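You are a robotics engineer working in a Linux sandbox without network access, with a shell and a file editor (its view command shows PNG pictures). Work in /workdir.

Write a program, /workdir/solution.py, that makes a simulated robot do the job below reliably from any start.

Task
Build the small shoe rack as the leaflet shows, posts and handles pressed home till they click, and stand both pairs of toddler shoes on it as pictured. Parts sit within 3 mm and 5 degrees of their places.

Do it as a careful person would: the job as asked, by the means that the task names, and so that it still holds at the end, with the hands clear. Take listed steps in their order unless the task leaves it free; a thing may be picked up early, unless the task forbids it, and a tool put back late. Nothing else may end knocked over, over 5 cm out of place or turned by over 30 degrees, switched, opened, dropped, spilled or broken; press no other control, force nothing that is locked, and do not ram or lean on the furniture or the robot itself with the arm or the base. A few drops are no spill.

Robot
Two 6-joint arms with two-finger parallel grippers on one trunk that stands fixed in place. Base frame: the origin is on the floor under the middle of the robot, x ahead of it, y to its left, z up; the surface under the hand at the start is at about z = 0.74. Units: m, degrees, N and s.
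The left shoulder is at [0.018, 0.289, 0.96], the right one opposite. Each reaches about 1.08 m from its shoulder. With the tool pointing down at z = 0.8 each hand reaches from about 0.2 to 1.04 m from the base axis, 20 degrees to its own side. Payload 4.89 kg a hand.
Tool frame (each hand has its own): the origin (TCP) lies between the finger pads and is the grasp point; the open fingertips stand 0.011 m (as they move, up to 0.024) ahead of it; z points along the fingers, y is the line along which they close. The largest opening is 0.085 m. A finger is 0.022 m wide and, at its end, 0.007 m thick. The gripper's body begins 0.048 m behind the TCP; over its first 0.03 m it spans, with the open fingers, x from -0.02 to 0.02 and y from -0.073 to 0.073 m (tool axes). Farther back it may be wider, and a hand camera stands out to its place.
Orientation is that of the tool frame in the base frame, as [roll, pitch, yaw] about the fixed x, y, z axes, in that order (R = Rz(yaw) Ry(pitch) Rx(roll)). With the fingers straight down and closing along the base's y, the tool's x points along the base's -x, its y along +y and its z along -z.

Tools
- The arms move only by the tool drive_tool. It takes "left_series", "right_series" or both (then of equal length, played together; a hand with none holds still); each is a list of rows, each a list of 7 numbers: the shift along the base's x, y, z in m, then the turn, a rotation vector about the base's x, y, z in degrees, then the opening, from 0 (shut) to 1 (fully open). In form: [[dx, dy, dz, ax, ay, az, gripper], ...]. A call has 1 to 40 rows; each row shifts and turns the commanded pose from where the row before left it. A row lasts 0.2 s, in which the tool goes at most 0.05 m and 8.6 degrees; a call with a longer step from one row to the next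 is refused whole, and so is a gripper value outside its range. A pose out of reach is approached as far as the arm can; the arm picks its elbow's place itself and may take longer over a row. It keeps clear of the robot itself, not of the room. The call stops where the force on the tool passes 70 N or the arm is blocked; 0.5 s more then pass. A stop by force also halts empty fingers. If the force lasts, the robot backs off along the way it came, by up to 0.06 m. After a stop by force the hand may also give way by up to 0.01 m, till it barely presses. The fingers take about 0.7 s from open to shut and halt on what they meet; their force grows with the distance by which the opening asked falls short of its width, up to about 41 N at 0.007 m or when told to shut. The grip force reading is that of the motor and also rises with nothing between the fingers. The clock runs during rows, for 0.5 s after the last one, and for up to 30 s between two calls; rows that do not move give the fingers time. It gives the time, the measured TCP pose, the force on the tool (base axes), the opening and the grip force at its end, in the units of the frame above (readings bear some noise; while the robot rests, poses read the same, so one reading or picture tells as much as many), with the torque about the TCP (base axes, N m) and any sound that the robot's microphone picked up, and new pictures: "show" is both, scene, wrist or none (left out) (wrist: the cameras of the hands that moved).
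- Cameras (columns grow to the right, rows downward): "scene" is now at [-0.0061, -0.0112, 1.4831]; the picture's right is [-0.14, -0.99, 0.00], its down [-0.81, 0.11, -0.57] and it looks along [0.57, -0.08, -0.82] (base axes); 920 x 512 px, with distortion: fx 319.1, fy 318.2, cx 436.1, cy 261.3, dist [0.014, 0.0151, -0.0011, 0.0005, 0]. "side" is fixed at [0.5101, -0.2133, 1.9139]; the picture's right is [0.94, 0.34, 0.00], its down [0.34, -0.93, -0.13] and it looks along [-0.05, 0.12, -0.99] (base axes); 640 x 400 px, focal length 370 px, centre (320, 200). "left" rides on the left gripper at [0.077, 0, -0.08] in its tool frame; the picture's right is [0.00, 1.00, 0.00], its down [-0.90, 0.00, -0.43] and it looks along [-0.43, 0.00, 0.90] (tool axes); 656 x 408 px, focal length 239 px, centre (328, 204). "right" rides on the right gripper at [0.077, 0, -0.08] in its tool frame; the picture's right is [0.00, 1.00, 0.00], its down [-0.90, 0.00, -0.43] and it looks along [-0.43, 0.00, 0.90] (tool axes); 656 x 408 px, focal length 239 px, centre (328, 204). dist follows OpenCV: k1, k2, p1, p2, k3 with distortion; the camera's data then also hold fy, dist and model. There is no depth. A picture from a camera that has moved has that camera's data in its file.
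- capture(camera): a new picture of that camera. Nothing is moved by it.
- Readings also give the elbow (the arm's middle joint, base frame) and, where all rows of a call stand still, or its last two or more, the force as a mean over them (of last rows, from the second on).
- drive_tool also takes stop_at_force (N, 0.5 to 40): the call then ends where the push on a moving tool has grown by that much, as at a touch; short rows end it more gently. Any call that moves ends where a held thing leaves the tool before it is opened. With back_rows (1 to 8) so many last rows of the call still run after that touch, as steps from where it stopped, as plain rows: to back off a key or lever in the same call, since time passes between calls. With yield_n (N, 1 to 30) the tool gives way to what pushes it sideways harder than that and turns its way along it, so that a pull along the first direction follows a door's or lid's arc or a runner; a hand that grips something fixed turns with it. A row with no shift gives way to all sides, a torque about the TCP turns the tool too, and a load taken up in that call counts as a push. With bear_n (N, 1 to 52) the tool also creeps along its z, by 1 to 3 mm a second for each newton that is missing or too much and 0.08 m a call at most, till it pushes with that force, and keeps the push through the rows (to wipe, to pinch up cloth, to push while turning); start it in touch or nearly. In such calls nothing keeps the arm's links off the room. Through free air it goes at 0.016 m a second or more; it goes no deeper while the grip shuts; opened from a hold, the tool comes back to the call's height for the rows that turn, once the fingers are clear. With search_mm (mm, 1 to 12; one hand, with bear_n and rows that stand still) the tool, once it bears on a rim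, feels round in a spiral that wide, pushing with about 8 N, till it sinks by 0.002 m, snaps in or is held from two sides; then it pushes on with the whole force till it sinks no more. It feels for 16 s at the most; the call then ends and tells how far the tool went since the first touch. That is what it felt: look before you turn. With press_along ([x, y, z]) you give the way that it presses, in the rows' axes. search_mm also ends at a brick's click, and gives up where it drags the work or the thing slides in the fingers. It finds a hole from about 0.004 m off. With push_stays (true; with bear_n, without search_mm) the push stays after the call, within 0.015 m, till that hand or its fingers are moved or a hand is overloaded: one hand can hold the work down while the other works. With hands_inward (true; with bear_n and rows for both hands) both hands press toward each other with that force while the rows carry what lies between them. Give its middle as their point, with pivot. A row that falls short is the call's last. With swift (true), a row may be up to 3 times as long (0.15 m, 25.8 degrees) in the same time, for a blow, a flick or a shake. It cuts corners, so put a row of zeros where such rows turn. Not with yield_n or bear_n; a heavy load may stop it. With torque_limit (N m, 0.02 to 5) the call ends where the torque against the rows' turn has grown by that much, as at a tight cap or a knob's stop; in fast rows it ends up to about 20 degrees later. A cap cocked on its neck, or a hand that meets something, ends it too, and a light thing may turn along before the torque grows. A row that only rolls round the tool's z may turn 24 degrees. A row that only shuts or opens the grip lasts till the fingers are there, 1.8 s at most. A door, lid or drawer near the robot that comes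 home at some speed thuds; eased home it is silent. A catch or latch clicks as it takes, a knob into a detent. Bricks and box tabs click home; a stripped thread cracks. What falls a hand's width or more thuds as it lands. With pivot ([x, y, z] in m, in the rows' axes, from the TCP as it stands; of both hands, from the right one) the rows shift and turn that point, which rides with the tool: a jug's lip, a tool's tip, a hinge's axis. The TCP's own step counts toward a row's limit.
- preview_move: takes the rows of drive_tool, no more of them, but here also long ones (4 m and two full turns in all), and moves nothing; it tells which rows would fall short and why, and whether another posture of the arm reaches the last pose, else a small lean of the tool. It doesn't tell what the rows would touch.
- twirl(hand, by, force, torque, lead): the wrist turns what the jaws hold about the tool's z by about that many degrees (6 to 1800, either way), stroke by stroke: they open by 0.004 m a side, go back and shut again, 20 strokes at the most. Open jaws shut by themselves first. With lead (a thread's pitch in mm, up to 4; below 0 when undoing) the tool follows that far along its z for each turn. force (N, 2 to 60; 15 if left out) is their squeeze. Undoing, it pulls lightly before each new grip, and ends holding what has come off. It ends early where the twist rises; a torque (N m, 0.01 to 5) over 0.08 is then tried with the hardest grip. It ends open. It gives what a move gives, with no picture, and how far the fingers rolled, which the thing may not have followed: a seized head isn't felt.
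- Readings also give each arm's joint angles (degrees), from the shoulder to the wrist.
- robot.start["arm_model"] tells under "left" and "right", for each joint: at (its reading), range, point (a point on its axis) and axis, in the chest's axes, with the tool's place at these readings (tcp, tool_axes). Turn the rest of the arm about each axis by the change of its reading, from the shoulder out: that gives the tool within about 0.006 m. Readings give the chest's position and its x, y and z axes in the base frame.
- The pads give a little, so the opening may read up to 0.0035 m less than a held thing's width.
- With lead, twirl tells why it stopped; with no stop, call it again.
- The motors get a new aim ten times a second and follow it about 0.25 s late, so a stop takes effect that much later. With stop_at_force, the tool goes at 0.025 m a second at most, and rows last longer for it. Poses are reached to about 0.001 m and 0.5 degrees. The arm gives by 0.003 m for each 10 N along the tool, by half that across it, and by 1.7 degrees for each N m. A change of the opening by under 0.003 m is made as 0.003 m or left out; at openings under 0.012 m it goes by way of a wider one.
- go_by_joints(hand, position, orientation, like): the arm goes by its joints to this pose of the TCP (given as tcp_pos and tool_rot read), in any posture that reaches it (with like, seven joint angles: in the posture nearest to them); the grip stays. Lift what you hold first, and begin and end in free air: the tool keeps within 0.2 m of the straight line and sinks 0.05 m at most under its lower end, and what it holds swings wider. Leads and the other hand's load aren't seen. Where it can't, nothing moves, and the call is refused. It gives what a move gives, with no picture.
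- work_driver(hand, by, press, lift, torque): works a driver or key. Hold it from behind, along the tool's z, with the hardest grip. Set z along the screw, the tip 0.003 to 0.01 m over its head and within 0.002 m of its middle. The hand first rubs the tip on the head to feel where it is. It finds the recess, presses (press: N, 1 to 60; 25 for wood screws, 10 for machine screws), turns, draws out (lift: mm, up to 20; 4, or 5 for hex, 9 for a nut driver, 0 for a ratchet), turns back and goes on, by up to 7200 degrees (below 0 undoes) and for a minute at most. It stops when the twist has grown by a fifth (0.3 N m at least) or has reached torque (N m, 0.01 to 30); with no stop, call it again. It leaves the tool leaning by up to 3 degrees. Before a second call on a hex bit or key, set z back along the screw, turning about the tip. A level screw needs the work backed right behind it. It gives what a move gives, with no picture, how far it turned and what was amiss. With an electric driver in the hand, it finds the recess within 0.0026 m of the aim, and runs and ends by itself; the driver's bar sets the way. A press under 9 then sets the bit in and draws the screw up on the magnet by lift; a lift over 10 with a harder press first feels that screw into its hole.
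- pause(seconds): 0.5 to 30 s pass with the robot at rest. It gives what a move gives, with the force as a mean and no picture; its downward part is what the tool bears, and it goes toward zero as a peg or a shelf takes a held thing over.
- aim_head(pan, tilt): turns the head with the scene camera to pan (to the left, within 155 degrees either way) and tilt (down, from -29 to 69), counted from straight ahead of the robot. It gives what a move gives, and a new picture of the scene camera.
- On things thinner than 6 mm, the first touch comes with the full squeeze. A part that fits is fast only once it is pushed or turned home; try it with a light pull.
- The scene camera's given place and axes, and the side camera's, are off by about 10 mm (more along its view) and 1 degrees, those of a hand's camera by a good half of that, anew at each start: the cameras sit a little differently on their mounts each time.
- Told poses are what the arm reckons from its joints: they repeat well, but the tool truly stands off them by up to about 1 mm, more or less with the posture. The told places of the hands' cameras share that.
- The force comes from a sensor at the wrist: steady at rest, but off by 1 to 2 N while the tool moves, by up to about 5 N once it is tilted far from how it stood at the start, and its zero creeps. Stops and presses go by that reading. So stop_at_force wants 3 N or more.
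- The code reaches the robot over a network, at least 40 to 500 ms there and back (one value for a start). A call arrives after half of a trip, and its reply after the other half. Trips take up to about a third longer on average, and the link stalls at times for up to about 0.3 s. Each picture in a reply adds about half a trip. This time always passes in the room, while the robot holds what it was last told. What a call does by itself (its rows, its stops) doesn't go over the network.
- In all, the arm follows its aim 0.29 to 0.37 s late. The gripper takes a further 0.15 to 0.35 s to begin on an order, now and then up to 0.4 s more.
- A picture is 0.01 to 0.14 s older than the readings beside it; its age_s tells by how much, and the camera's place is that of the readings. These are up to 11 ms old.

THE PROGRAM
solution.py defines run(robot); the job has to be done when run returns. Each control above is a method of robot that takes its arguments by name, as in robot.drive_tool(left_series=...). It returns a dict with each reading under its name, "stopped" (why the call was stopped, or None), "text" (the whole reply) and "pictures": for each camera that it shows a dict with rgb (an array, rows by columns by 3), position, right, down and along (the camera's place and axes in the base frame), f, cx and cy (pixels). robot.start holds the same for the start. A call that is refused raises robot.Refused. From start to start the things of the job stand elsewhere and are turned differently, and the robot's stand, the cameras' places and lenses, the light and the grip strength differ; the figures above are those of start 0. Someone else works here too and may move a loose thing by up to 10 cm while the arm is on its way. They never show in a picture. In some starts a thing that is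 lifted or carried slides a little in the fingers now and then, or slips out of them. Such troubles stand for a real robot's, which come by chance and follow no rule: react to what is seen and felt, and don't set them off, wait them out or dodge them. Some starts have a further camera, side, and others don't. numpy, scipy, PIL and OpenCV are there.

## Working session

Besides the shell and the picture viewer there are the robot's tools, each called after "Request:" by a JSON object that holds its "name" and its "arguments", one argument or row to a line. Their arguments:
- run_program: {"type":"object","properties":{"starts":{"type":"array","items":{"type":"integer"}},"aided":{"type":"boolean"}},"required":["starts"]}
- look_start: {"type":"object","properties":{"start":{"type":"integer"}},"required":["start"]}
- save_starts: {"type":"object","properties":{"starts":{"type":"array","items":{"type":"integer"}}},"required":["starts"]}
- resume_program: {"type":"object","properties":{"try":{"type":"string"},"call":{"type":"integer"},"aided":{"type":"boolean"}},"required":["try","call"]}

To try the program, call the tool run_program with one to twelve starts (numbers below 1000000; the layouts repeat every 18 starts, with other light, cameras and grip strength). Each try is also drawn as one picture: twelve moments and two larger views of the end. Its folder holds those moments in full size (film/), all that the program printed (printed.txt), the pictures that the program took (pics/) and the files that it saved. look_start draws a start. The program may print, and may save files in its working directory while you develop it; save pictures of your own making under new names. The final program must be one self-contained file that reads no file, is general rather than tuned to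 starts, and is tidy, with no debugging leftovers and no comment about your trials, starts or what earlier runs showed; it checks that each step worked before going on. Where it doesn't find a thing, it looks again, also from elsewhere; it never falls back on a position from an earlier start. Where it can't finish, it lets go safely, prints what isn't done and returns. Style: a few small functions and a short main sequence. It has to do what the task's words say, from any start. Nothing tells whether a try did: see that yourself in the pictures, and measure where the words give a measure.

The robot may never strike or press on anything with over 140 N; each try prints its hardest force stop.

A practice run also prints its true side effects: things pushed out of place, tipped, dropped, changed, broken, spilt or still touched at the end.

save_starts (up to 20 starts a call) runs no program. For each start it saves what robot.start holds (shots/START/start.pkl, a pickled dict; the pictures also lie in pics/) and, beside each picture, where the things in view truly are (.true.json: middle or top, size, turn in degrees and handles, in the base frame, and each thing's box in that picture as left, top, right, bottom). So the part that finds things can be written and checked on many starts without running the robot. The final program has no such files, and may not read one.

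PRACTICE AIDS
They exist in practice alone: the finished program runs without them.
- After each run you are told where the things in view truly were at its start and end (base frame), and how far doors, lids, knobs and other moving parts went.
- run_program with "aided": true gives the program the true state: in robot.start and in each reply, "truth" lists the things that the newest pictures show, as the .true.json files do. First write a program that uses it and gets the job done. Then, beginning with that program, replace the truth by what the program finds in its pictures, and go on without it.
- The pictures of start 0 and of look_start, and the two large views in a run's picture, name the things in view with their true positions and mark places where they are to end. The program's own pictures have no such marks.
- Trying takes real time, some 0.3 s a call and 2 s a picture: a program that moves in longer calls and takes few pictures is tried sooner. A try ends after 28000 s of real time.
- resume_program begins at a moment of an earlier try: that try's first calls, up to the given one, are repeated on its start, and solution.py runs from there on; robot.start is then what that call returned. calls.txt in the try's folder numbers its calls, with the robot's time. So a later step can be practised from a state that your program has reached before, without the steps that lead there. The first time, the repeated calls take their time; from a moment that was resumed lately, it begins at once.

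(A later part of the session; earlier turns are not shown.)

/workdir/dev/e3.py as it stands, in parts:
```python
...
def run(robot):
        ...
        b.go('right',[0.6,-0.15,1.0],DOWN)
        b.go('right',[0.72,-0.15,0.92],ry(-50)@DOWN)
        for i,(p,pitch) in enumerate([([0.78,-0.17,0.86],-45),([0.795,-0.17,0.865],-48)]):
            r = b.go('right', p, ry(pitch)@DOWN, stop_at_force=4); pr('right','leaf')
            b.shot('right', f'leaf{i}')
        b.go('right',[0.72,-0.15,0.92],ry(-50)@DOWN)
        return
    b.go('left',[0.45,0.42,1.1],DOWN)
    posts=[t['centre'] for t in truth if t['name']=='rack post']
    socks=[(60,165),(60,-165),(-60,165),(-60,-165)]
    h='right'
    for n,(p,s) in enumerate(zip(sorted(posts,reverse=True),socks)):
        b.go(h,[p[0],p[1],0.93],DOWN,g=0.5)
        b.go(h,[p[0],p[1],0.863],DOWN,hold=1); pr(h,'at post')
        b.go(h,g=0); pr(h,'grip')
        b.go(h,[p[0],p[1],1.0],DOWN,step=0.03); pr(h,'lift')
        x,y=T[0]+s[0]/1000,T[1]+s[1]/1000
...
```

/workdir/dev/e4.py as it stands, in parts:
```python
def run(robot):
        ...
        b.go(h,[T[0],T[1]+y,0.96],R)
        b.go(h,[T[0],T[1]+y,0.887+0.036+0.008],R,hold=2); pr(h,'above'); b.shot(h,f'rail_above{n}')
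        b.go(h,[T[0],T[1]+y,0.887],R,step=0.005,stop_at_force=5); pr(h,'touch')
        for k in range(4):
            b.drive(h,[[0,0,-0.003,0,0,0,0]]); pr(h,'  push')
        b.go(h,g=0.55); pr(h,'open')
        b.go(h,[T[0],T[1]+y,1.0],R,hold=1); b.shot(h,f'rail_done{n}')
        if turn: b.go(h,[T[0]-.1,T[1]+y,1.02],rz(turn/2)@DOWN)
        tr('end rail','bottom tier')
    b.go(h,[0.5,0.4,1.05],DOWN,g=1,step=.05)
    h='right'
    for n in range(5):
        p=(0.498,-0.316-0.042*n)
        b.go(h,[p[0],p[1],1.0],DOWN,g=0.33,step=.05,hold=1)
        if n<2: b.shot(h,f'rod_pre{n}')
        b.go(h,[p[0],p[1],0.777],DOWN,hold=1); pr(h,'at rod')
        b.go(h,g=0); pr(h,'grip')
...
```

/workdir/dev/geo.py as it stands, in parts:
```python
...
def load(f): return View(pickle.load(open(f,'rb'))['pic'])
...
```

View /workdir/v/a.png

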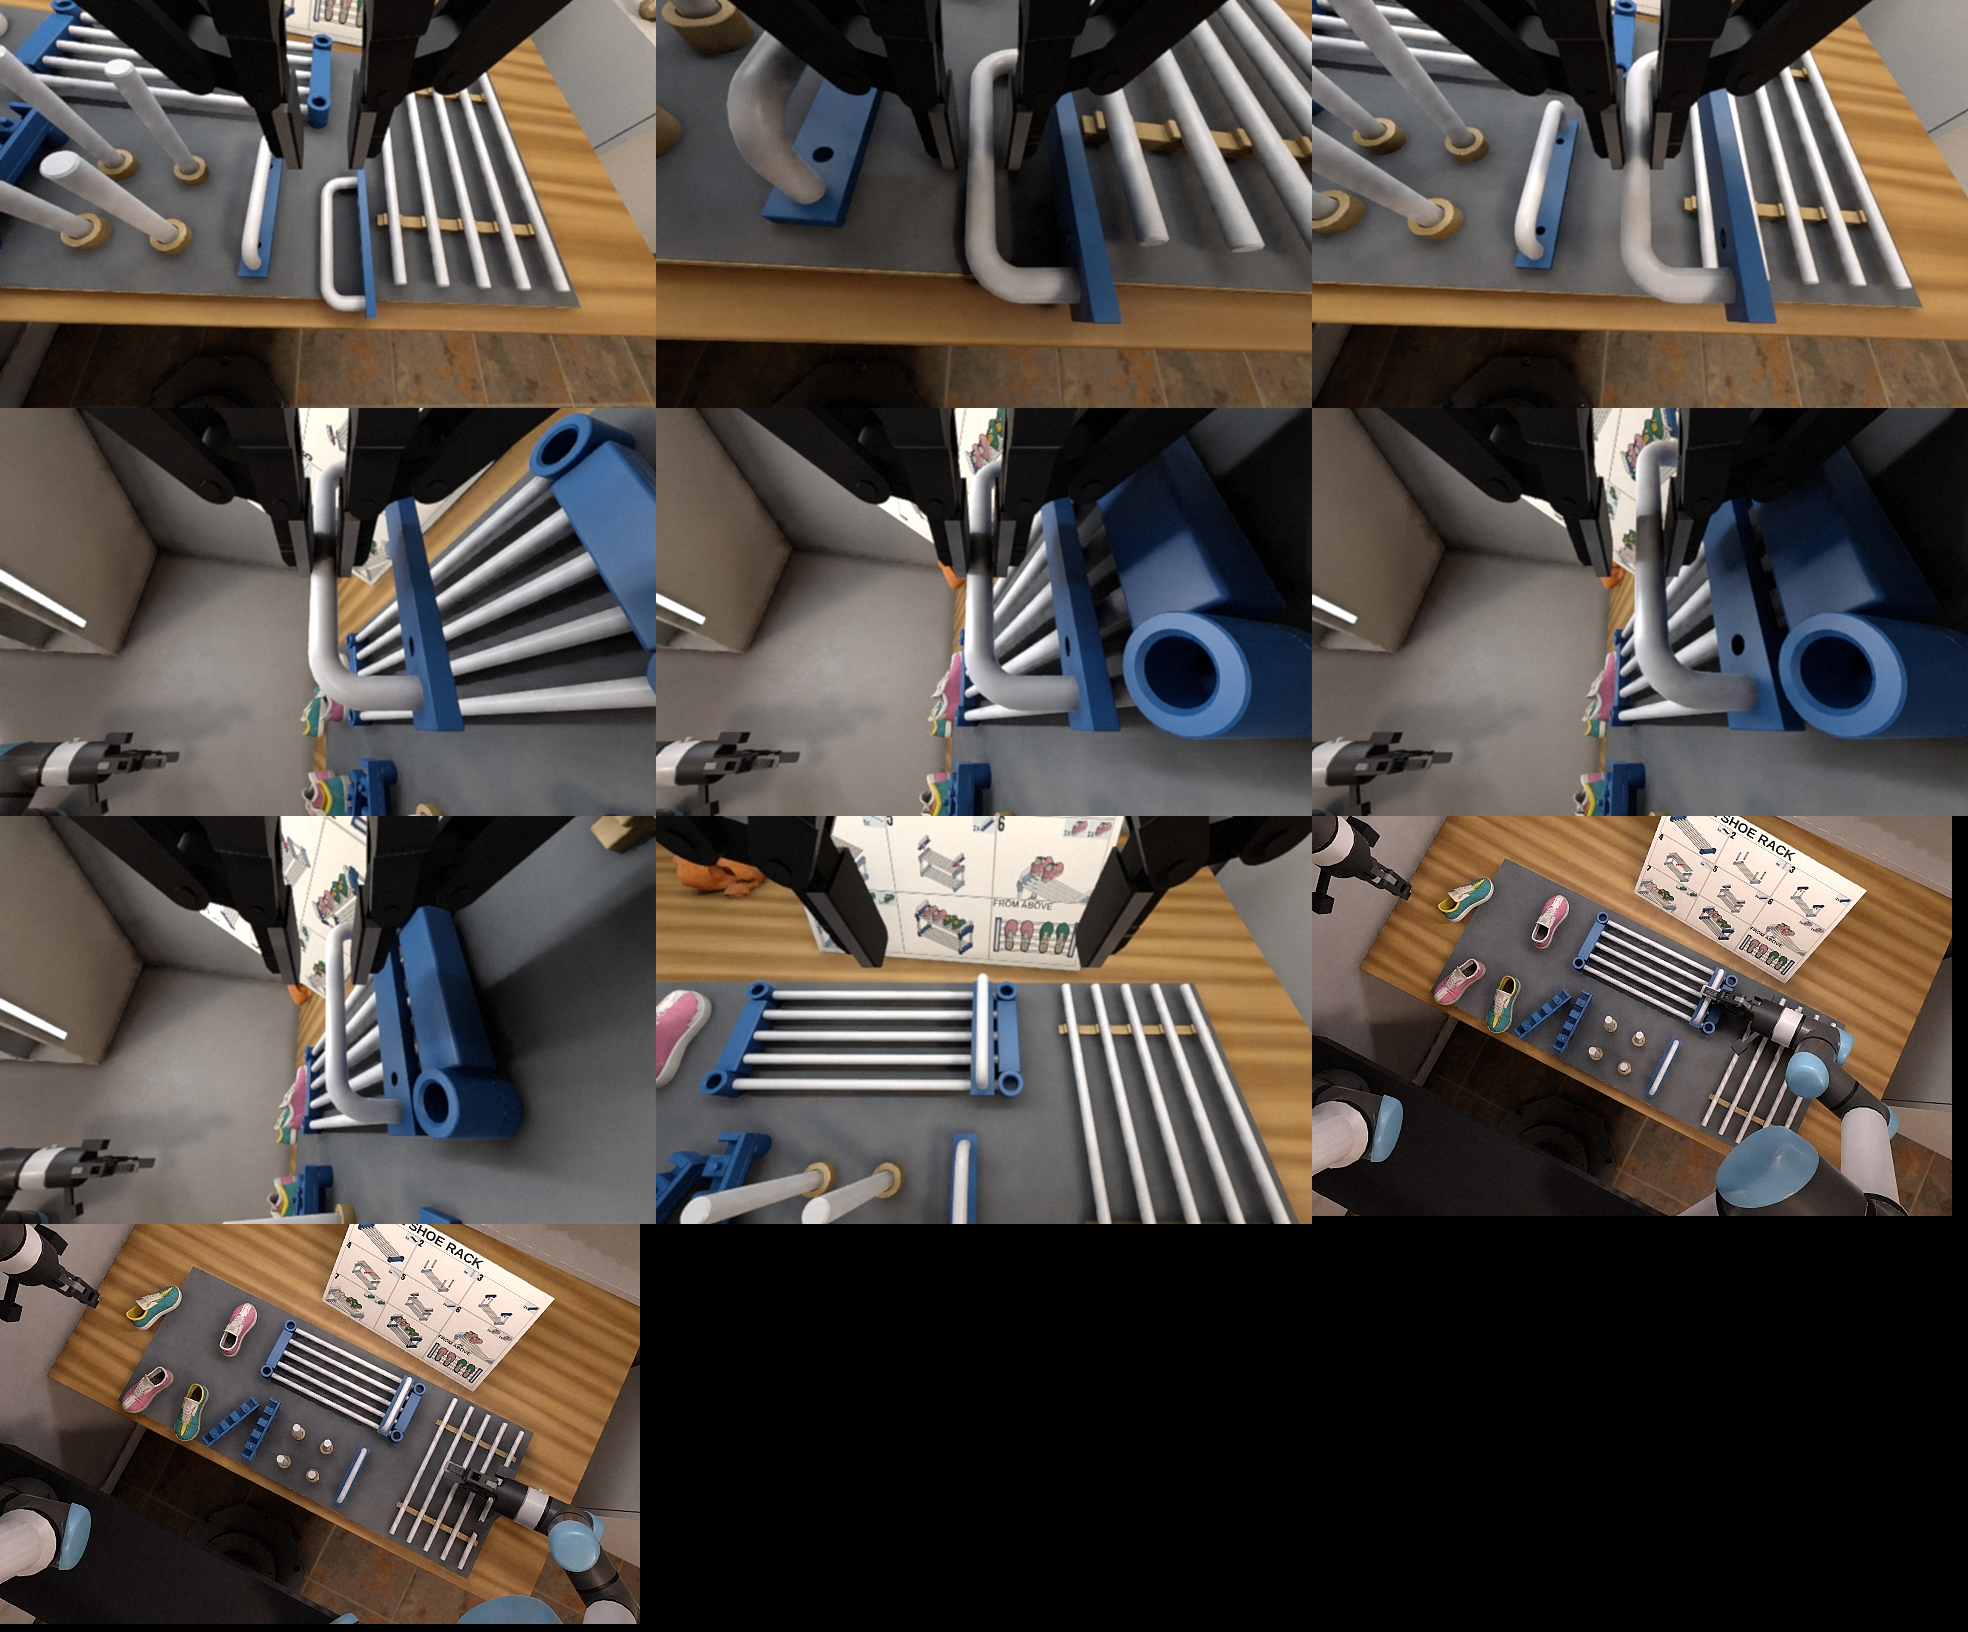

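View /workdir/v/b.png

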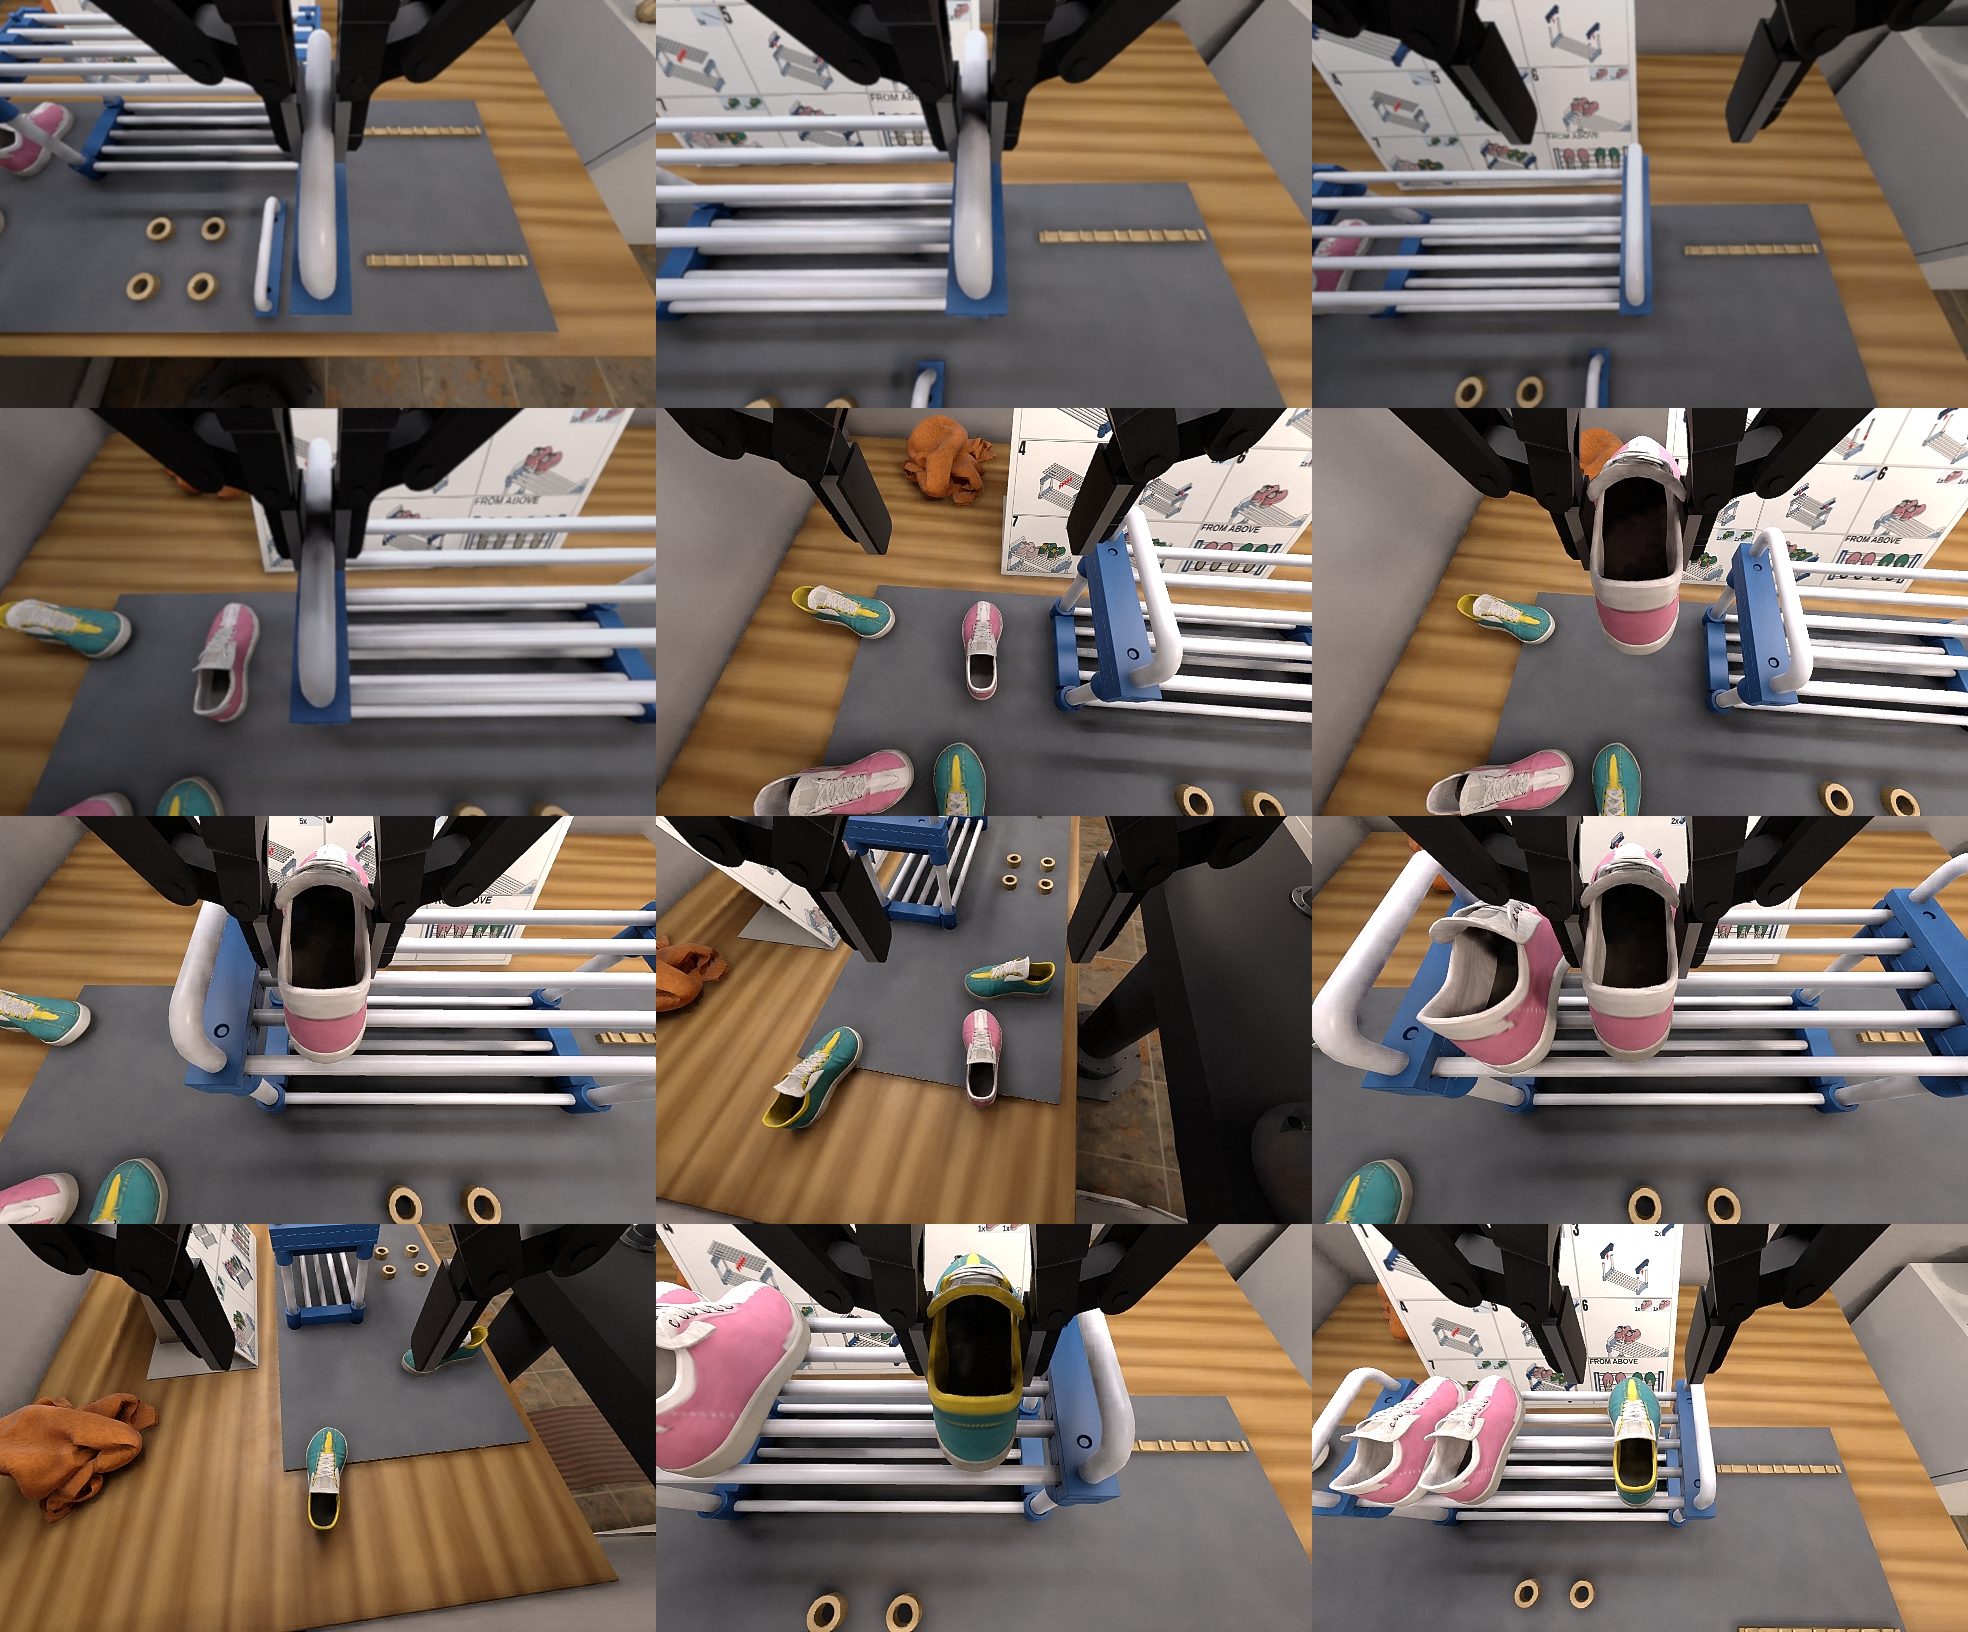

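```bash
cd /workdir; python3 - <<'E'
import pickle
for n in ('shoe_pre1','shoe_pre2','shoe_held2'):
    d=pickle.load(open(f'runs/007_start2/{n}.pkl','rb'))
    print(n); print(d['state']['text'])
E
ls runs/007_start2/pics | tail -30; ls runs/007_start2/film; tail -45 runs/007_start2/calls.txt | head -25
```

```text
shoe_pre1
time_s: 365.3
left_tcp_pos: [0.4209, 0.3581, 1.0001]
left_tool_rot: [179.9, 0.0, 99.8]
left_ft_force: [0.5, -0.2, -0.7]
left_moment: [0.01, 0.04, 0.0]
left_width: 0.0853
left_finger_force: 0.0
left_joint angles: [-11.8, -18.1, 0.0, 126.2, 108.2, 90.0, -92.0]
left_elbow: [-0.0679, 0.3861, 1.364]
right_tcp_pos: [0.5001, -0.4502, 1.1009]
right_tool_rot: [-179.9, -0.2, -179.8]
right_ft_force: [-0.2, 0.6, 0.2]
right_moment: [-0.11, -0.02, 0.0]
right_width: 0.0853
right_finger_force: 0.0
right_joint angles: [-21.5, -9.4, 0.0, 104.6, 95.1, 90.1, -21.7]
right_elbow: [-0.0021, -0.3879, 1.379]
left joints allow a turn about the tool's z of: [80.0, -260.0]
chest position: [-0.0001, -0.0001, 0.96]
chest axes: [[1.0, 0.0001, 0.0], [-0.0001, 1.0, 0.0], [0.0, 0.0, 1.0]]
head pan, tilt: [-7.5, 55.0]
shoe_pre2
time_s: 386.6
left_tcp_pos: [0.6243, 0.4055, 1.0024]
left_tool_rot: [179.8, 0.4, 82.6]
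left_ft_force: [0.0, 0.5, -0.3]
left_moment: [-0.07, -0.02, 0.01]
left_width: 0.0853
left_finger_force: 0.0
left_joint angles: [-12.6, 10.7, 0.0, 99.2, 110.0, 89.5, -109.9]
left_elbow: [0.138, 0.43, 1.378]
right_tcp_pos: [0.5001, -0.4507, 1.1007]
right_tool_rot: [180.0, -0.2, -179.8]
right_ft_force: [0.2, 0.2, -0.4]
right_moment: [-0.04, 0.02, 0.0]
right_width: 0.0853
right_finger_force: 0.1
right_joint angles: [-21.5, -9.3, 0.0, 104.6, 95.1, 90.1, -21.7]
right_elbow: [-0.0021, -0.3879, 1.379]
left joints allow a turn about the tool's z of: [60.0, -280.0]
the left forearm leant on something, up to 32 N
chest position: [-0.0002, -0.0006, 0.96]
chest axes: [[1.0, 0.0, 0.0001], [0.0, 1.0, 0.0006], [-0.0001, -0.0006, 1.0]]
head pan, tilt: [-7.5, 55.0]
stops so far: 1
stopped in row 14 (left hand): the arm was blocked (forearm on something outside); the commanded pose is now the measured one
shoe_held2
time_s: 390.8
left_tcp_pos: [0.6241, 0.4052, 0.9951]
left_tool_rot: [179.8, 0.5, 81.5]
left_ft_force: [0.2, 0.4, -0.7]
left_moment: [-0.06, 0.04, 0.0]
left_width: 0.0
left_finger_force: 21.8
left_joint angles: [-12.5, 11.1, 0.0, 99.9, 111.0, 89.4, -111.0]
left_elbow: [0.1413, 0.4309, 1.377]
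right_tcp_pos: [0.5001, -0.4504, 1.1008]
right_tool_rot: [180.0, -0.2, -179.8]
right_ft_force: [-0.3, 0.5, -0.2]
right_moment: [-0.07, -0.04, 0.01]
right_width: 0.0853
right_finger_force: 0.1
right_joint angles: [-21.5, -9.4, 0.0, 104.6, 95.1, 90.1, -21.7]
right_elbow: [-0.0021, -0.3879, 1.379]
left joints allow a turn about the tool's z of: [60.0, -280.0]
the left forearm leant on something, up to 50 N
chest position: [-0.0001, -0.0004, 0.96]
chest axes: [[1.0, 0.0001, 0.0001], [-0.0001, 1.0, 0.0004], [-0.0001, -0.0004, 1.0]]
head pan, tilt: [-7.5, 55.0]
hardest press of base, trunk or arm so far: 37 N
stops so far: 3
stopped in row 2 (left hand): the arm was blocked; the commanded pose is now the measured one
273_left.json
273_left.png
277_left.json
277_left.png
280_left.json
280_left.png
285_left.json
285_left.png
286_scene.json
286_scene.png
288_left.json
288_left.png
292_left.json
292_left.png
295_left.json
295_left.png
299_left.json
299_left.png
300_scene.json
300_scene.png
302_left.json
302_left.png
306_left.json
306_left.png
309_left.json
309_left.png
313_left.json
313_left.png
314_scene.json
314_scene.png
00_93s.png
01_112s.png
02_125s.png
03_149s.png
04_180s.png
05_203s.png
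06_241s.png
07_269s.png
08_318s.png
09_362s.png
10_383s.png
11_425s.png
231 361.8 s capture
232 362.0 s capture
233 365.3 s drive_tool
234 365.5 s capture
235 367.8 s drive_tool
236 370.1 s drive_tool
237 372.4 s drive_tool
238 372.5 s capture
239 375.8 s drive_tool
240 377.3 s drive_tool
241 377.4 s capture
242 379.4 s drive_tool
243 380.9 s drive_tool
244 382.6 s drive_tool
245 382.7 s capture
246 383.0 s capture
247 386.6 s drive_tool
248 386.8 s capture
249 387.9 s drive_tool
250 389.7 s drive_tool
251 390.8 s drive_tool
252 390.9 s capture
253 394.4 s drive_tool
254 395.9 s drive_tool
255 396.0 s capture
```

View /workdir/runs/007_start2/film.png

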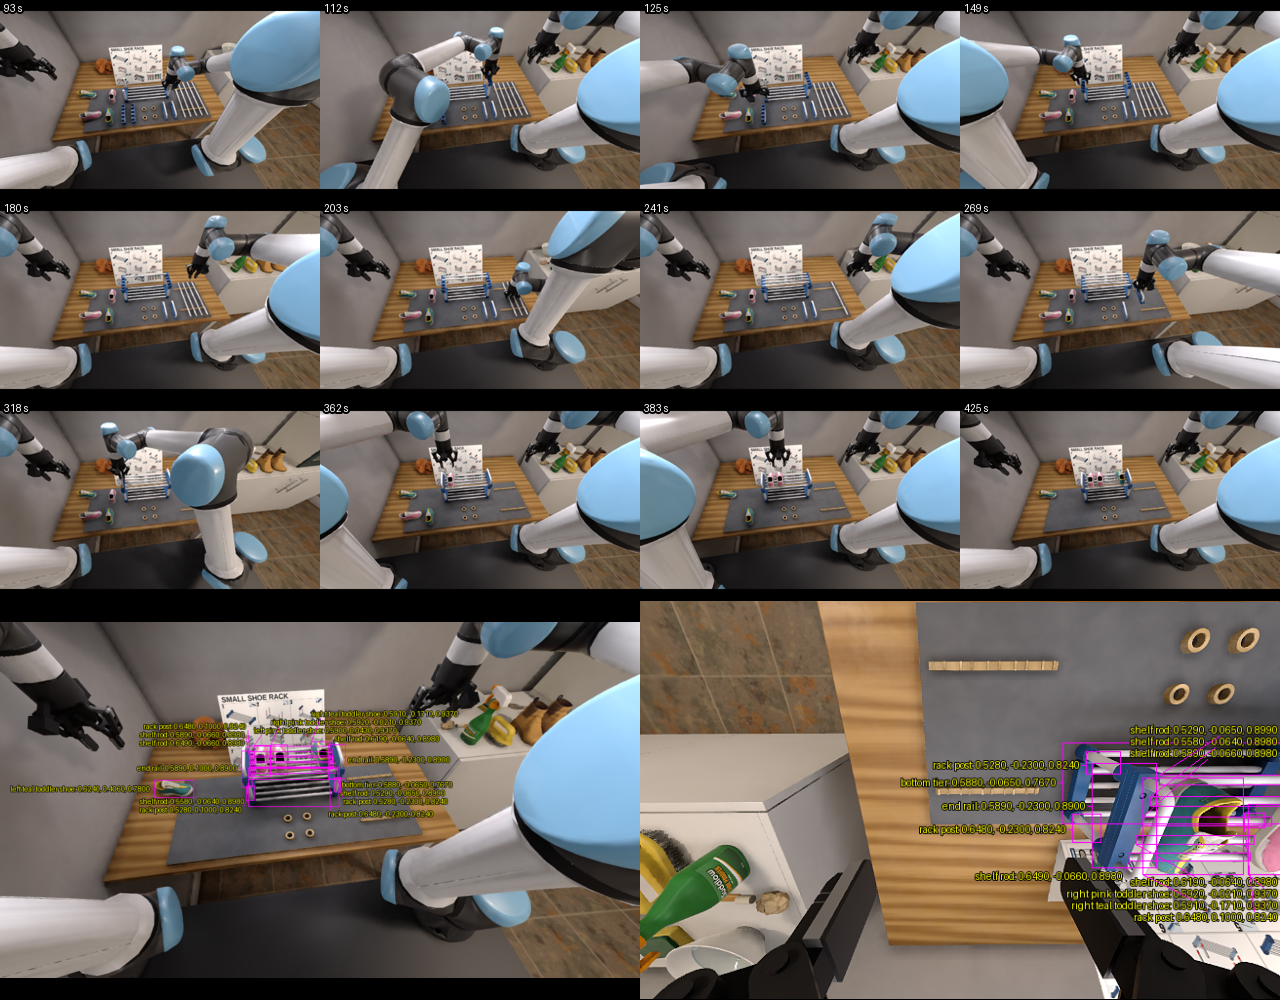

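```bash
cd /workdir; cat > dev/m9.py <<'E'
import json,glob,numpy as np,cv2,pickle
ims=[]
for s in range(18):
    th={}
    for f in glob.glob(f'shots/{s}/pics/*.true.json'):
        for t in json.load(open(f))['things']: th[(t['name'],tuple(t['centre']))]=t
    th=list(th.values()); T=np.array([t for t in th if t['name']=='bottom tier'][0]['centre'])
    rod=np.mean([t['centre'] for t in th if t['name']=='shelf rod'],0); N=rod+[0.09,0.335,0]
    print(s,T[:2],' | '.join(f"{t['name'][0]}{t['name'].split()[1][0]} {(np.array(t['centre'])-N)[:2]*1000//1} {t['yaw']:.0f} t{t['tilt']}" for t in sorted(th,key=lambda t:t['name']) if 'shoe' in t['name']))
    pic=pickle.load(open(f'shots/{s}/start.pkl','rb'))['pictures']['side']
    X,Y=np.meshgrid(np.arange(.5,-.45,-.003),np.arange(.8,-.8,-.003),indexing='ij')
    P=np.stack([X+N[0],Y+N[1],X*0+.74],-1)-pic['position']
    z=P@np.array(pic['along']); u=P@np.array(pic['right'])/z*pic['f']+pic['cx']; v=P@np.array(pic['down'])/z*pic['f']+pic['cy']
    im=cv2.remap(pic['rgb'],u.astype('f'),v.astype('f'),1)
    for y in(.6,-.6): im[:,int((.8-y)/.003)]=(255,0,0)
    ims.append(cv2.putText(im,str(s),(5,20),0,.8,(255,255,0),2))
cv2.imwrite('v/a.png',np.vstack([np.hstack(ims[i:i+3]) for i in range(0,18,3)])[...,::-1])
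E
python3 dev/m9.py
```

```text
0 [ 0.638 -0.065] lp [  0. 274.] 4 t0 | lt [ 19. 460.] 30 t14 | rp [-205.  419.] 170 t0 | rt [-234.  265.] 21 t0
1 [ 0.715 -0.055] lp [  0. 274.] 4 t0 | lt [ 14. 460.] 14 t17 | rp [-222.  364.] 8 t0 | rt [-175.  275.] 7 t0
2 [ 0.588 -0.065] lp [ -1. 274.] 4 t0 | lt [ 35. 471.] -100 t8 | rp [-165.  406.] -80 t0 | rt [-184.  283.] 7 t0
3 [ 0.638 -0.065] lp [  0. 274.] 4 t0 | lt [-37. 477.] -20 t15 | rp [-223.  393.] 155 t0 | rt [-223.  276.] -174 t0
4 [0.588 0.035] lp [ -1. 274.] 4 t0 | lt [ 29. 407.] -132 t0 | rp [-170.  428.] 131 t0 | rt [-184.  282.] 174 t0
5 [ 0.692 -0.009] lp [ 11. 273.] 3 t0 | lt [ 56. 426.] 22 t0 | rp [-192.  419.] -87 t0 | rt [-164.  277.] 6 t0
6 [ 0.738 -0.015] lp [ 44. 282.] 173 t0 | lt [  6. 436.] 155 t0 | rp [-202.  461.] 79 t12 | rt [-176.  274.] 7 t0
7 [ 0.543 -0.052] lp [ -9. 274.] 5 t0 | lt [ 40. 415.] 7 t0 | rp [-190.  408.] -134 t0 | rt [-184.  273.] 8 t0
8 [0.688 0.035] lp [  0. 274.] 4 t0 | lt [  5. 412.] 179 t0 | rp [-215.  410.] 114 t0 | rt [-175.  274.] 7 t0
9 [ 0.693 -0.026] lp [ -2. 478.] -22 t15 | lt [-11. 336.] -179 t0 | rp [-195.  405.] 149 t0 | rt [-168.  259.] -12 t0
10 [ 0.638 -0.015] lp [  0. 274.] 4 t0 | lt [  3. 408.] -5 t0 | rp [-226.  435.] -37 t0 | rt [-175.  275.] 7 t0
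11 [ 0.688 -0.015] lp [  0. 274.] 4 t0 | lt [ 53. 364.] -7 t0 | rp [-200.  421.] 160 t0 | rt [-175.  274.] 7 t0
12 [0.641 0.041] lp [ -2. 274.] 4 t0 | lt [ -9. 477.] 99 t10 | rp [-205.  455.] 68 t14 | rt [-227.  290.] 179 t0
13 [ 0.543 -0.087] lp [-123.  477.] -180 t12 | lt [-31. 325.] 117 t0 | rp [-182.  375.] -5 t0 | rt [-199.  268.] 161 t0
14 [0.635 0.003] lp [ -5. 276.] 4 t0 | lt [-38. 410.] 86 t0 | rp [-173.  460.] 74 t13 | rt [-214.  292.] 134 t0
15 [0.739 0.05 ] lp [ -8. 276.] 5 t0 | lt [ 27. 467.] 88 t12 | rp [-251.  431.] 35 t0 | rt [-184.  275.] 8 t0
16 [0.685 0.037] lp [ -8. 275.] 5 t0 | lt [-25. 426.] -24 t0 | rp [-211.  426.] -110 t0 | rt [-183.  274.] 8 t0
17 [0.587 0.098] lp [ 28. 278.] -5 t0 | lt [ 39. 389.] 143 t0 | rp [-160.  468.] 90 t12 | rt [-165.  277.] 6 t0
```

View /workdir/v/a.png

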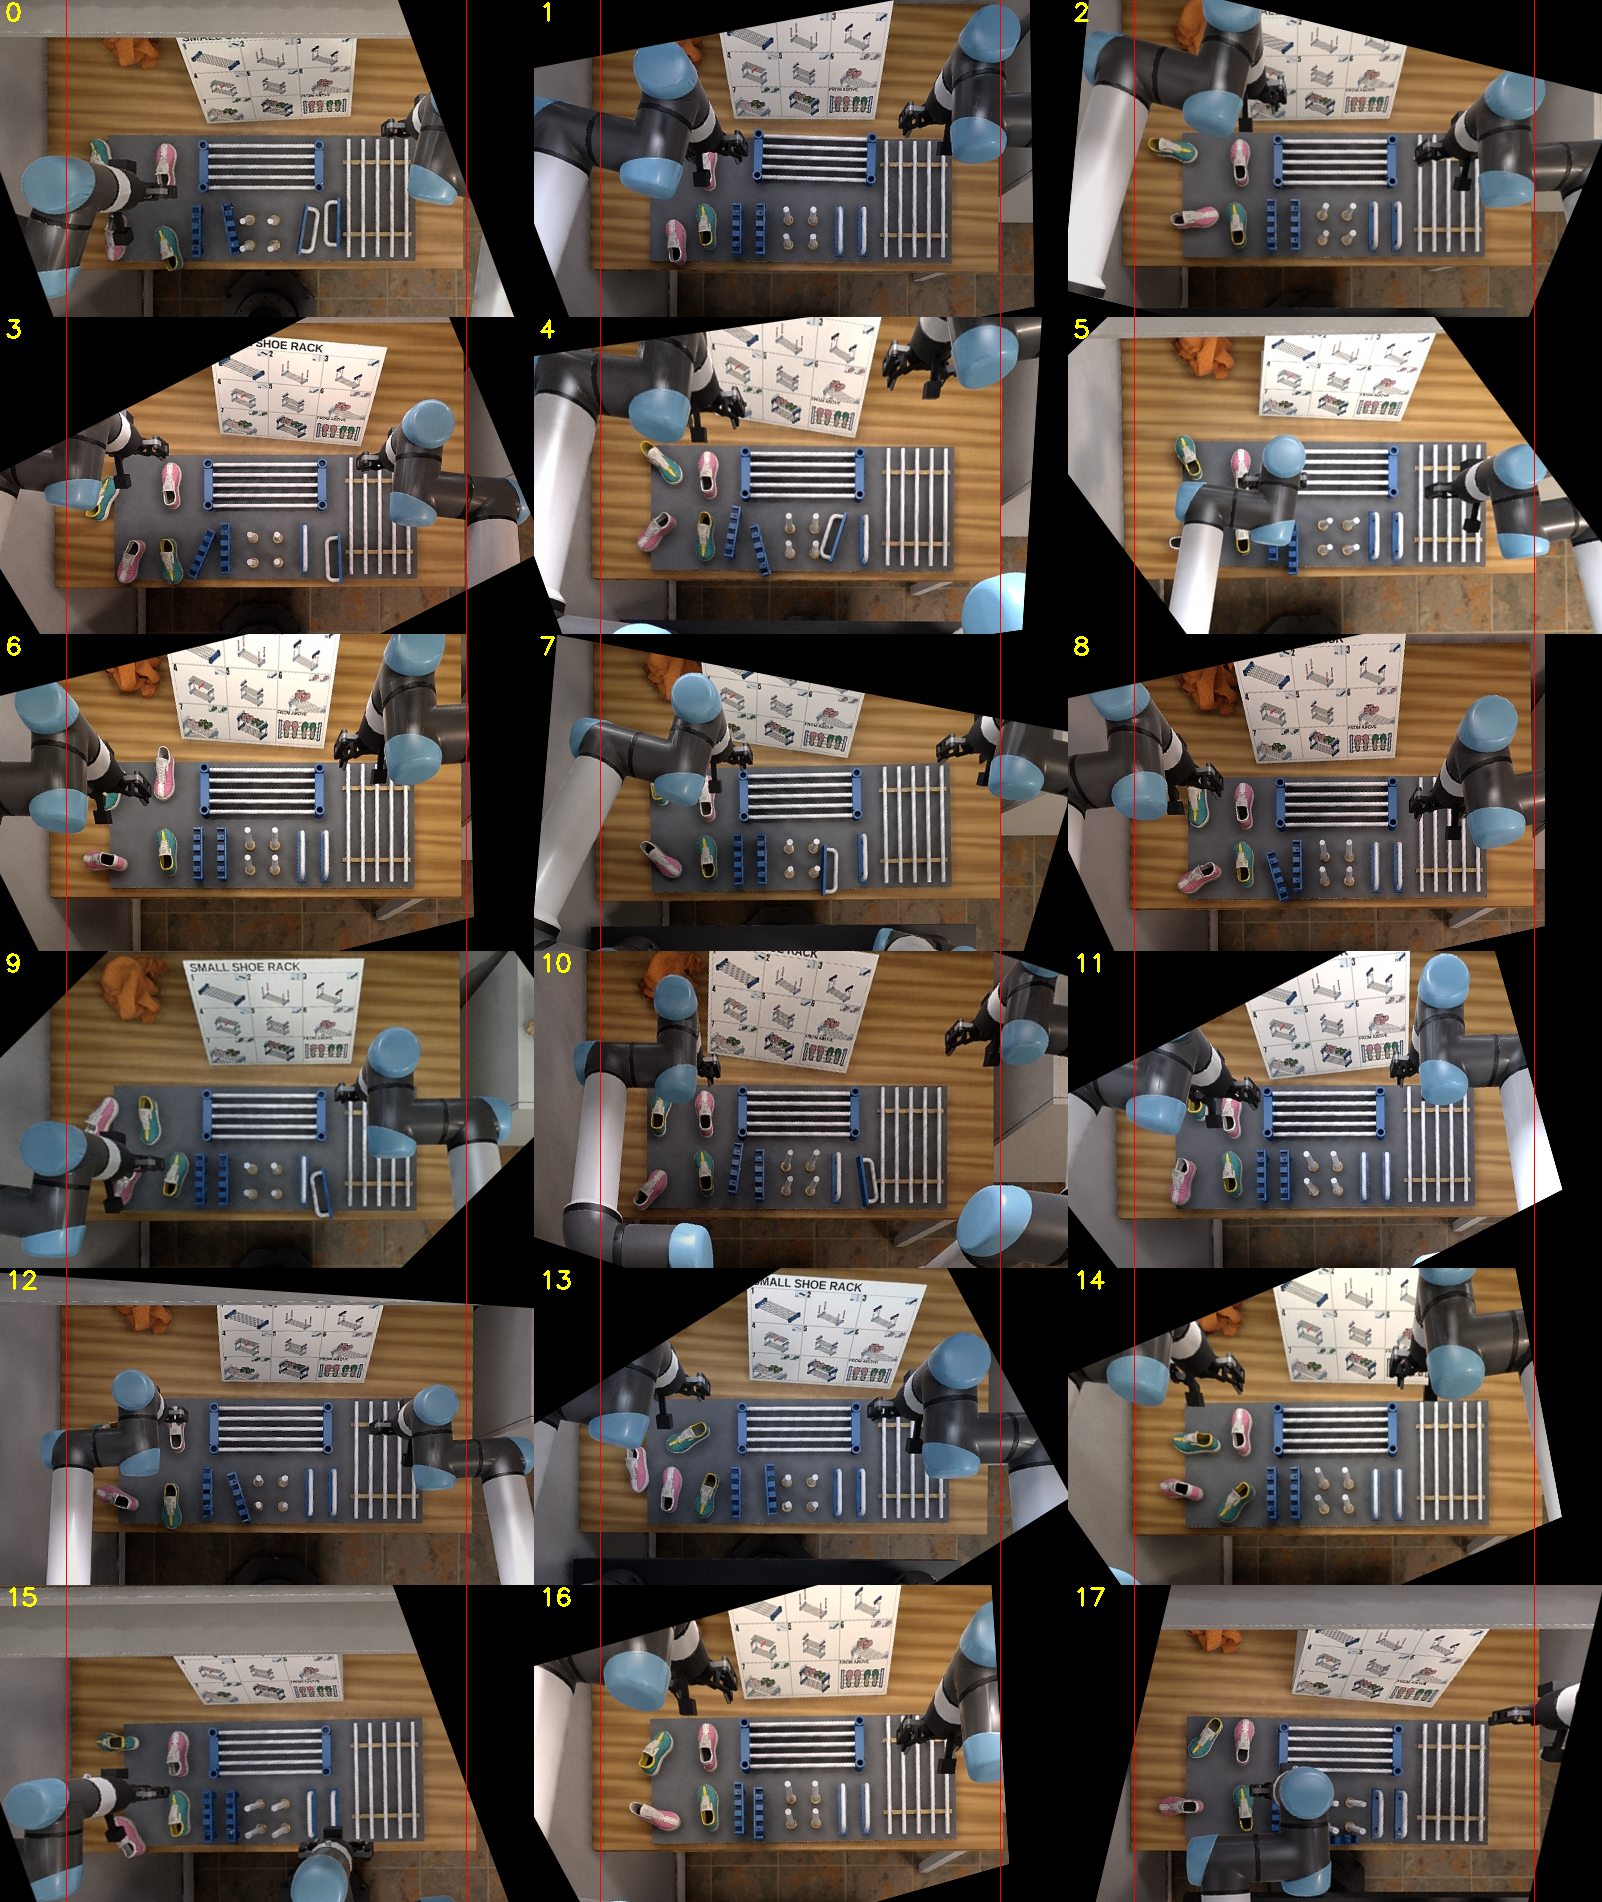

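```bash
cd /workdir; cat > dev/motion.py <<'E'
import numpy as np, cv2, pickle
from scipy.spatial.transform import Rotation
np.set_printoptions(precision=4, suppress=True, linewidth=200)
inv, norm = np.linalg.inv, np.linalg.norm
def frame(x=0, y=0, z=0, rx=0, ry=0, rz=0):
    T = np.eye(4)
    T[:3, :3] = Rotation.from_euler('xyz', [rx, ry, rz], degrees=True).as_matrix()
    T[:3, 3] = x, y, z
    return T
def apply(T,P): return np.asarray(P)@T[:3,:3].T+T[:3,3]
def wrap(a): return (a+180)%360-180
def rotvec(R): return Rotation.from_matrix(R[:3,:3]).as_rotvec(degrees=True)
def turned(v): return Rotation.from_rotvec(v, degrees=True).as_matrix()
DOWN = frame(ry=180)
class Arm:
    def __init__(self, robot, name):
        self.robot, self.name, self.side = robot, name, 1 if name == 'left' else -1
        self.base = np.array(robot.start['arm_model'][name]['point'][0][:2])
        self.opening = 0.085
        self.read(robot.start)
    def read(self, reply):
        self.reply = reply
        self.pose = frame(*reply[self.name + '_tcp_pos'], *reply[self.name + '_tool_rot'])
        self.width = reply[self.name + '_width']
    def azimuth(self, T):
        d = apply(T, (0, 0, -0.242))[:2] - self.base
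        return np.degrees(np.arctan2(d[1], d[0]) + self.side * np.arcsin(0.134 / norm(d)))
    def coords(self, T):
        axis = np.cross((0, 0, -1), T[:3, 2])
        lean = axis / (norm(axis) + 1e-12) * np.degrees(np.arctan2(norm(axis), -T[2, 2]))
        yaw = rotvec(turned(-lean) @ (T @ DOWN)[:3, :3])[2]
        az = self.azimuth(T)
        return np.r_[T[:3, 3], lean, az + wrap(yaw - az)]
    def rows(self, goals, pace):
        rows, a = [], self.coords(self.pose)
        for goal in goals:
            b = self.coords(goal); d = b - a
            n = int(max(norm(d[:3]) / 0.048, (norm(d[3:6]) + abs(d[6])) / 8.4) / pace) + 1
            R = [turned(c[3:6]) @ turned((0, 0, c[6])) for c in np.linspace(a, b, n + 1)]
            rows += [[*d[:3] / n, *rotvec(Q @ P.T)] for P, Q in zip(R, R[1:])]
            a = b
        return rows
    def drive(self, rows, **options):
        rows = np.c_[rows, np.full(len(rows), self.opening / 0.085)].tolist()
        for i in range(0, len(rows), 40):
            self.read(self.robot.drive_tool(**{self.name + '_series': rows[i:i + 40]}, **options))
            if self.reply['stopped']:
                if 'as much as was asked' not in self.reply['stopped']: print('STOP', self.reply['stopped'][:120])
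                break
    def move(self, *goals, pace=1, still=2, **options):
        self.drive(self.rows(goals, pace) + [[0] * 6] * still, **options)
    def grip(self, opening):
        self.opening = opening
        self.drive([[0] * 6])
    def shot(self, name):
        r = self.robot.capture(camera=self.name)
        pickle.dump(dict(pic=r['pictures'][self.name], truth=r.get('truth'), hand=self.name, state={k: v for k, v in self.reply.items() if k != 'pictures'}), open(name + '.pkl', 'wb'))
        return r.get('truth')
def aim(target, dist, az, tilt):
    return frame(*target, rz=az) @ frame(ry=-tilt) @ frame(z=dist, ry=11.5) @ DOWN @ frame(-0.077, 0, 0.08)
def down(x,y,z,yaw=0): return frame(x,y,z,rz=yaw)@DOWN
def up(T,h): return frame(z=h)@T
E
cat > dev/e6.py <<'E'
def run(robot):
    L,R=Arm(robot,'left'),Arm(robot,'right')
    def named(tr,n): return [t for t in tr if t['name']==n]
    def pr(a,tag):
        r=a.reply;h=a.name; extra=[l for l in r['text'].split('\n') if not l.startswith(('left','right','chest','head','time_s','stop'))]
        print(tag,r[h+'_tcp_pos'],r[h+'_ft_force'][2],r[h+'_width'],r[h+'_finger_force'],r['time_s'],extra)
    def near(tr,n,p):
        c=named(tr,n); return min(c,key=lambda t:norm(np.array(t['centre'])[:2]-p[:2])) if c else None
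    N=np.array(named(robot.start['truth'],'bottom tier')[0]['centre']); N[2]=0.75
    park=lambda a: a.move(down(0.45,N[1]+a.side*0.38,1.15),still=0)
    park(R)
    for a in (L,R):
        s=a.side
        a.move(down(0.5,s*0.1,1.12)); a.shot(f'{a.name}_o')
        for i,(az,tilt,d) in enumerate([(-s*85,40,.32),(0,-12,.3),(s*85,40,.32),(0,42,.32)]):
            a.move(aim(N+[0,0,.02],d,az,tilt)); a.shot(f'{a.name}_c{i}')
        for i,(x,y) in enumerate([(-.17,.12),(-.12,.33)]):
            a.move(down(N[0]+x,N[1]+s*y,1.03)); tr=a.shot(f'{a.name}_s{i}')
            if i==0: keep=tr
        if a is L: park(a)
    tr=keep
    rails=sorted([t['centre'] for t in named(tr,'end rail')],key=lambda c:c[1])
    a=R
    for n,(p,s) in enumerate(zip(sorted([t['centre'] for t in named(tr,'rack post')]),[(60,165),(60,-165),(-60,165),(-60,-165)])):
        a.opening=.085
        a.move(down(p[0]-.02,p[1],0.98)); tr=a.shot(f'post{n}_a'); t=near(tr,'rack post',np.array(p))
        if norm(np.subtract(t['centre'],p))>.002: print('MOVED',p,t['centre'])
        p=t['centre']; a.opening=.04
        a.move(down(p[0],p[1],0.91),down(p[0],p[1],0.868),pace=.5,still=1); a.grip(0); pr(a,'grip')
        ti=named(tr,'bottom tier')[0]; q=apply(frame(*ti['centre'],rz=ti['yaw']+90),np.r_[s,0]/1000)
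        a.move(down(p[0],p[1],1.0),down(q[0]-.04,q[1]*.85+N[1]*.15,0.99)); pr(a,'carry'); tr=a.shot(f'post{n}_c')
        t=near(tr,'rack post',a.pose[:3,3]); print('  inhand',apply(inv(a.pose),t['centre'])*1000,t['tilt'])
        if a.width<.005:
            a.opening=.085; a.move(down(p[0],p[1],1.05)); tr=a.shot(f'post{n}_lost'); print('LOST',named(tr,'rack post')); continue
        ti=named(tr,'bottom tier')[0]; q=apply(frame(*ti['centre'],rz=ti['yaw']+90),np.r_[s,0]/1000)
        a.move(down(q[0],q[1],0.99),down(q[0],q[1],0.912))
        a.move(down(q[0],q[1],0.86),pace=.1,still=0,stop_at_force=5); pr(a,'touch')
        if a.pose[2,3]<.886: a.drive([[0,0,-.0035,0,0,0]]*4+[[0]*6]); pr(a,'press')
        else: a.shot(f'post{n}_miss')
        a.grip(.04); a.move(down(q[0],q[1],1.0)); a.shot(f'post{n}_d')
    park(R); a=L
    for n,p in enumerate(rails):
        a.opening=.085
        a.move(down(p[0]-.02,p[1],0.96)); tr=a.shot(f'rail{n}_a'); t=near(tr,'end rail',np.array(p))
        if norm(np.subtract(t['centre'],p))>.002: print('MOVED',p,t['centre'])
        p=t['centre']; a.opening=.042; yaw=(t['yaw']+180)%180-90; flip=wrap(t['yaw']+90-yaw)
        a.move(down(p[0],p[1],0.93,yaw),down(p[0],p[1],0.83,yaw),still=0); a.move(down(p[0],p[1],0.786,yaw),pace=.1,still=0,stop_at_force=5); a.grip(0); pr(a,'grip')
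        ti=named(tr,'bottom tier')[0]; q=apply(frame(*ti['centre'],rz=ti['yaw']+90),[0,.165*(2*n-1),0])
        a.move(down(p[0],p[1],.98,yaw),down(q[0],q[1]*.65+N[1]*.35,0.98)); pr(a,'carry'); tr=a.shot(f'rail{n}_c')
        t=near(tr,'end rail',a.pose[:3,3]); print('  inhand',apply(inv(a.pose),t['centre'])*1000,t['tilt'],t['yaw'])
        if a.width<.005:
            a.opening=.085; a.move(down(p[0],p[1],1.05)); tr=a.shot(f'rail{n}_lost'); print('LOST',named(tr,'end rail')); continue
        ti=named(tr,'bottom tier')[0]; q=apply(frame(*ti['centre'],rz=ti['yaw']+90),[0,.165*(2*n-1),0]); yaw=ti['yaw']+90
        a.move(down(q[0],q[1],0.98,yaw),down(q[0],q[1],0.932,yaw))
        a.move(down(q[0],q[1],0.89,yaw),pace=.1,still=0,stop_at_force=6); pr(a,'touch')
        a.grip(.045); a.move(down(q[0],q[1],1.02)); a.shot(f'rail{n}_d')
E
cat dev/motion.py dev/e6.py > solution.py; python3 - <<'E'
exec(open('/workdir/dev/motion.py').read())
for a in [(-85,40,.32),(0,-12,.3),(0,42,.32)]:
    T=aim([0.6,0,.77],a[2],a[0],a[1]); print(T[:3,3],T[:3,2],apply(T,[.077,0,-.08]))
E
```

```text
[0.5913 0.0995 0.9816] [ 0.0416 -0.4753 -0.8788] [0.5821 0.2049 1.0151]
[0.7011 0.     0.9594] [-0.3987  0.     -0.9171] [0.6624 0.     1.0634]
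[0.4928 0.     0.978 ] [ 0.5075  0.     -0.8616] [0.3859 0.     1.0078]
```

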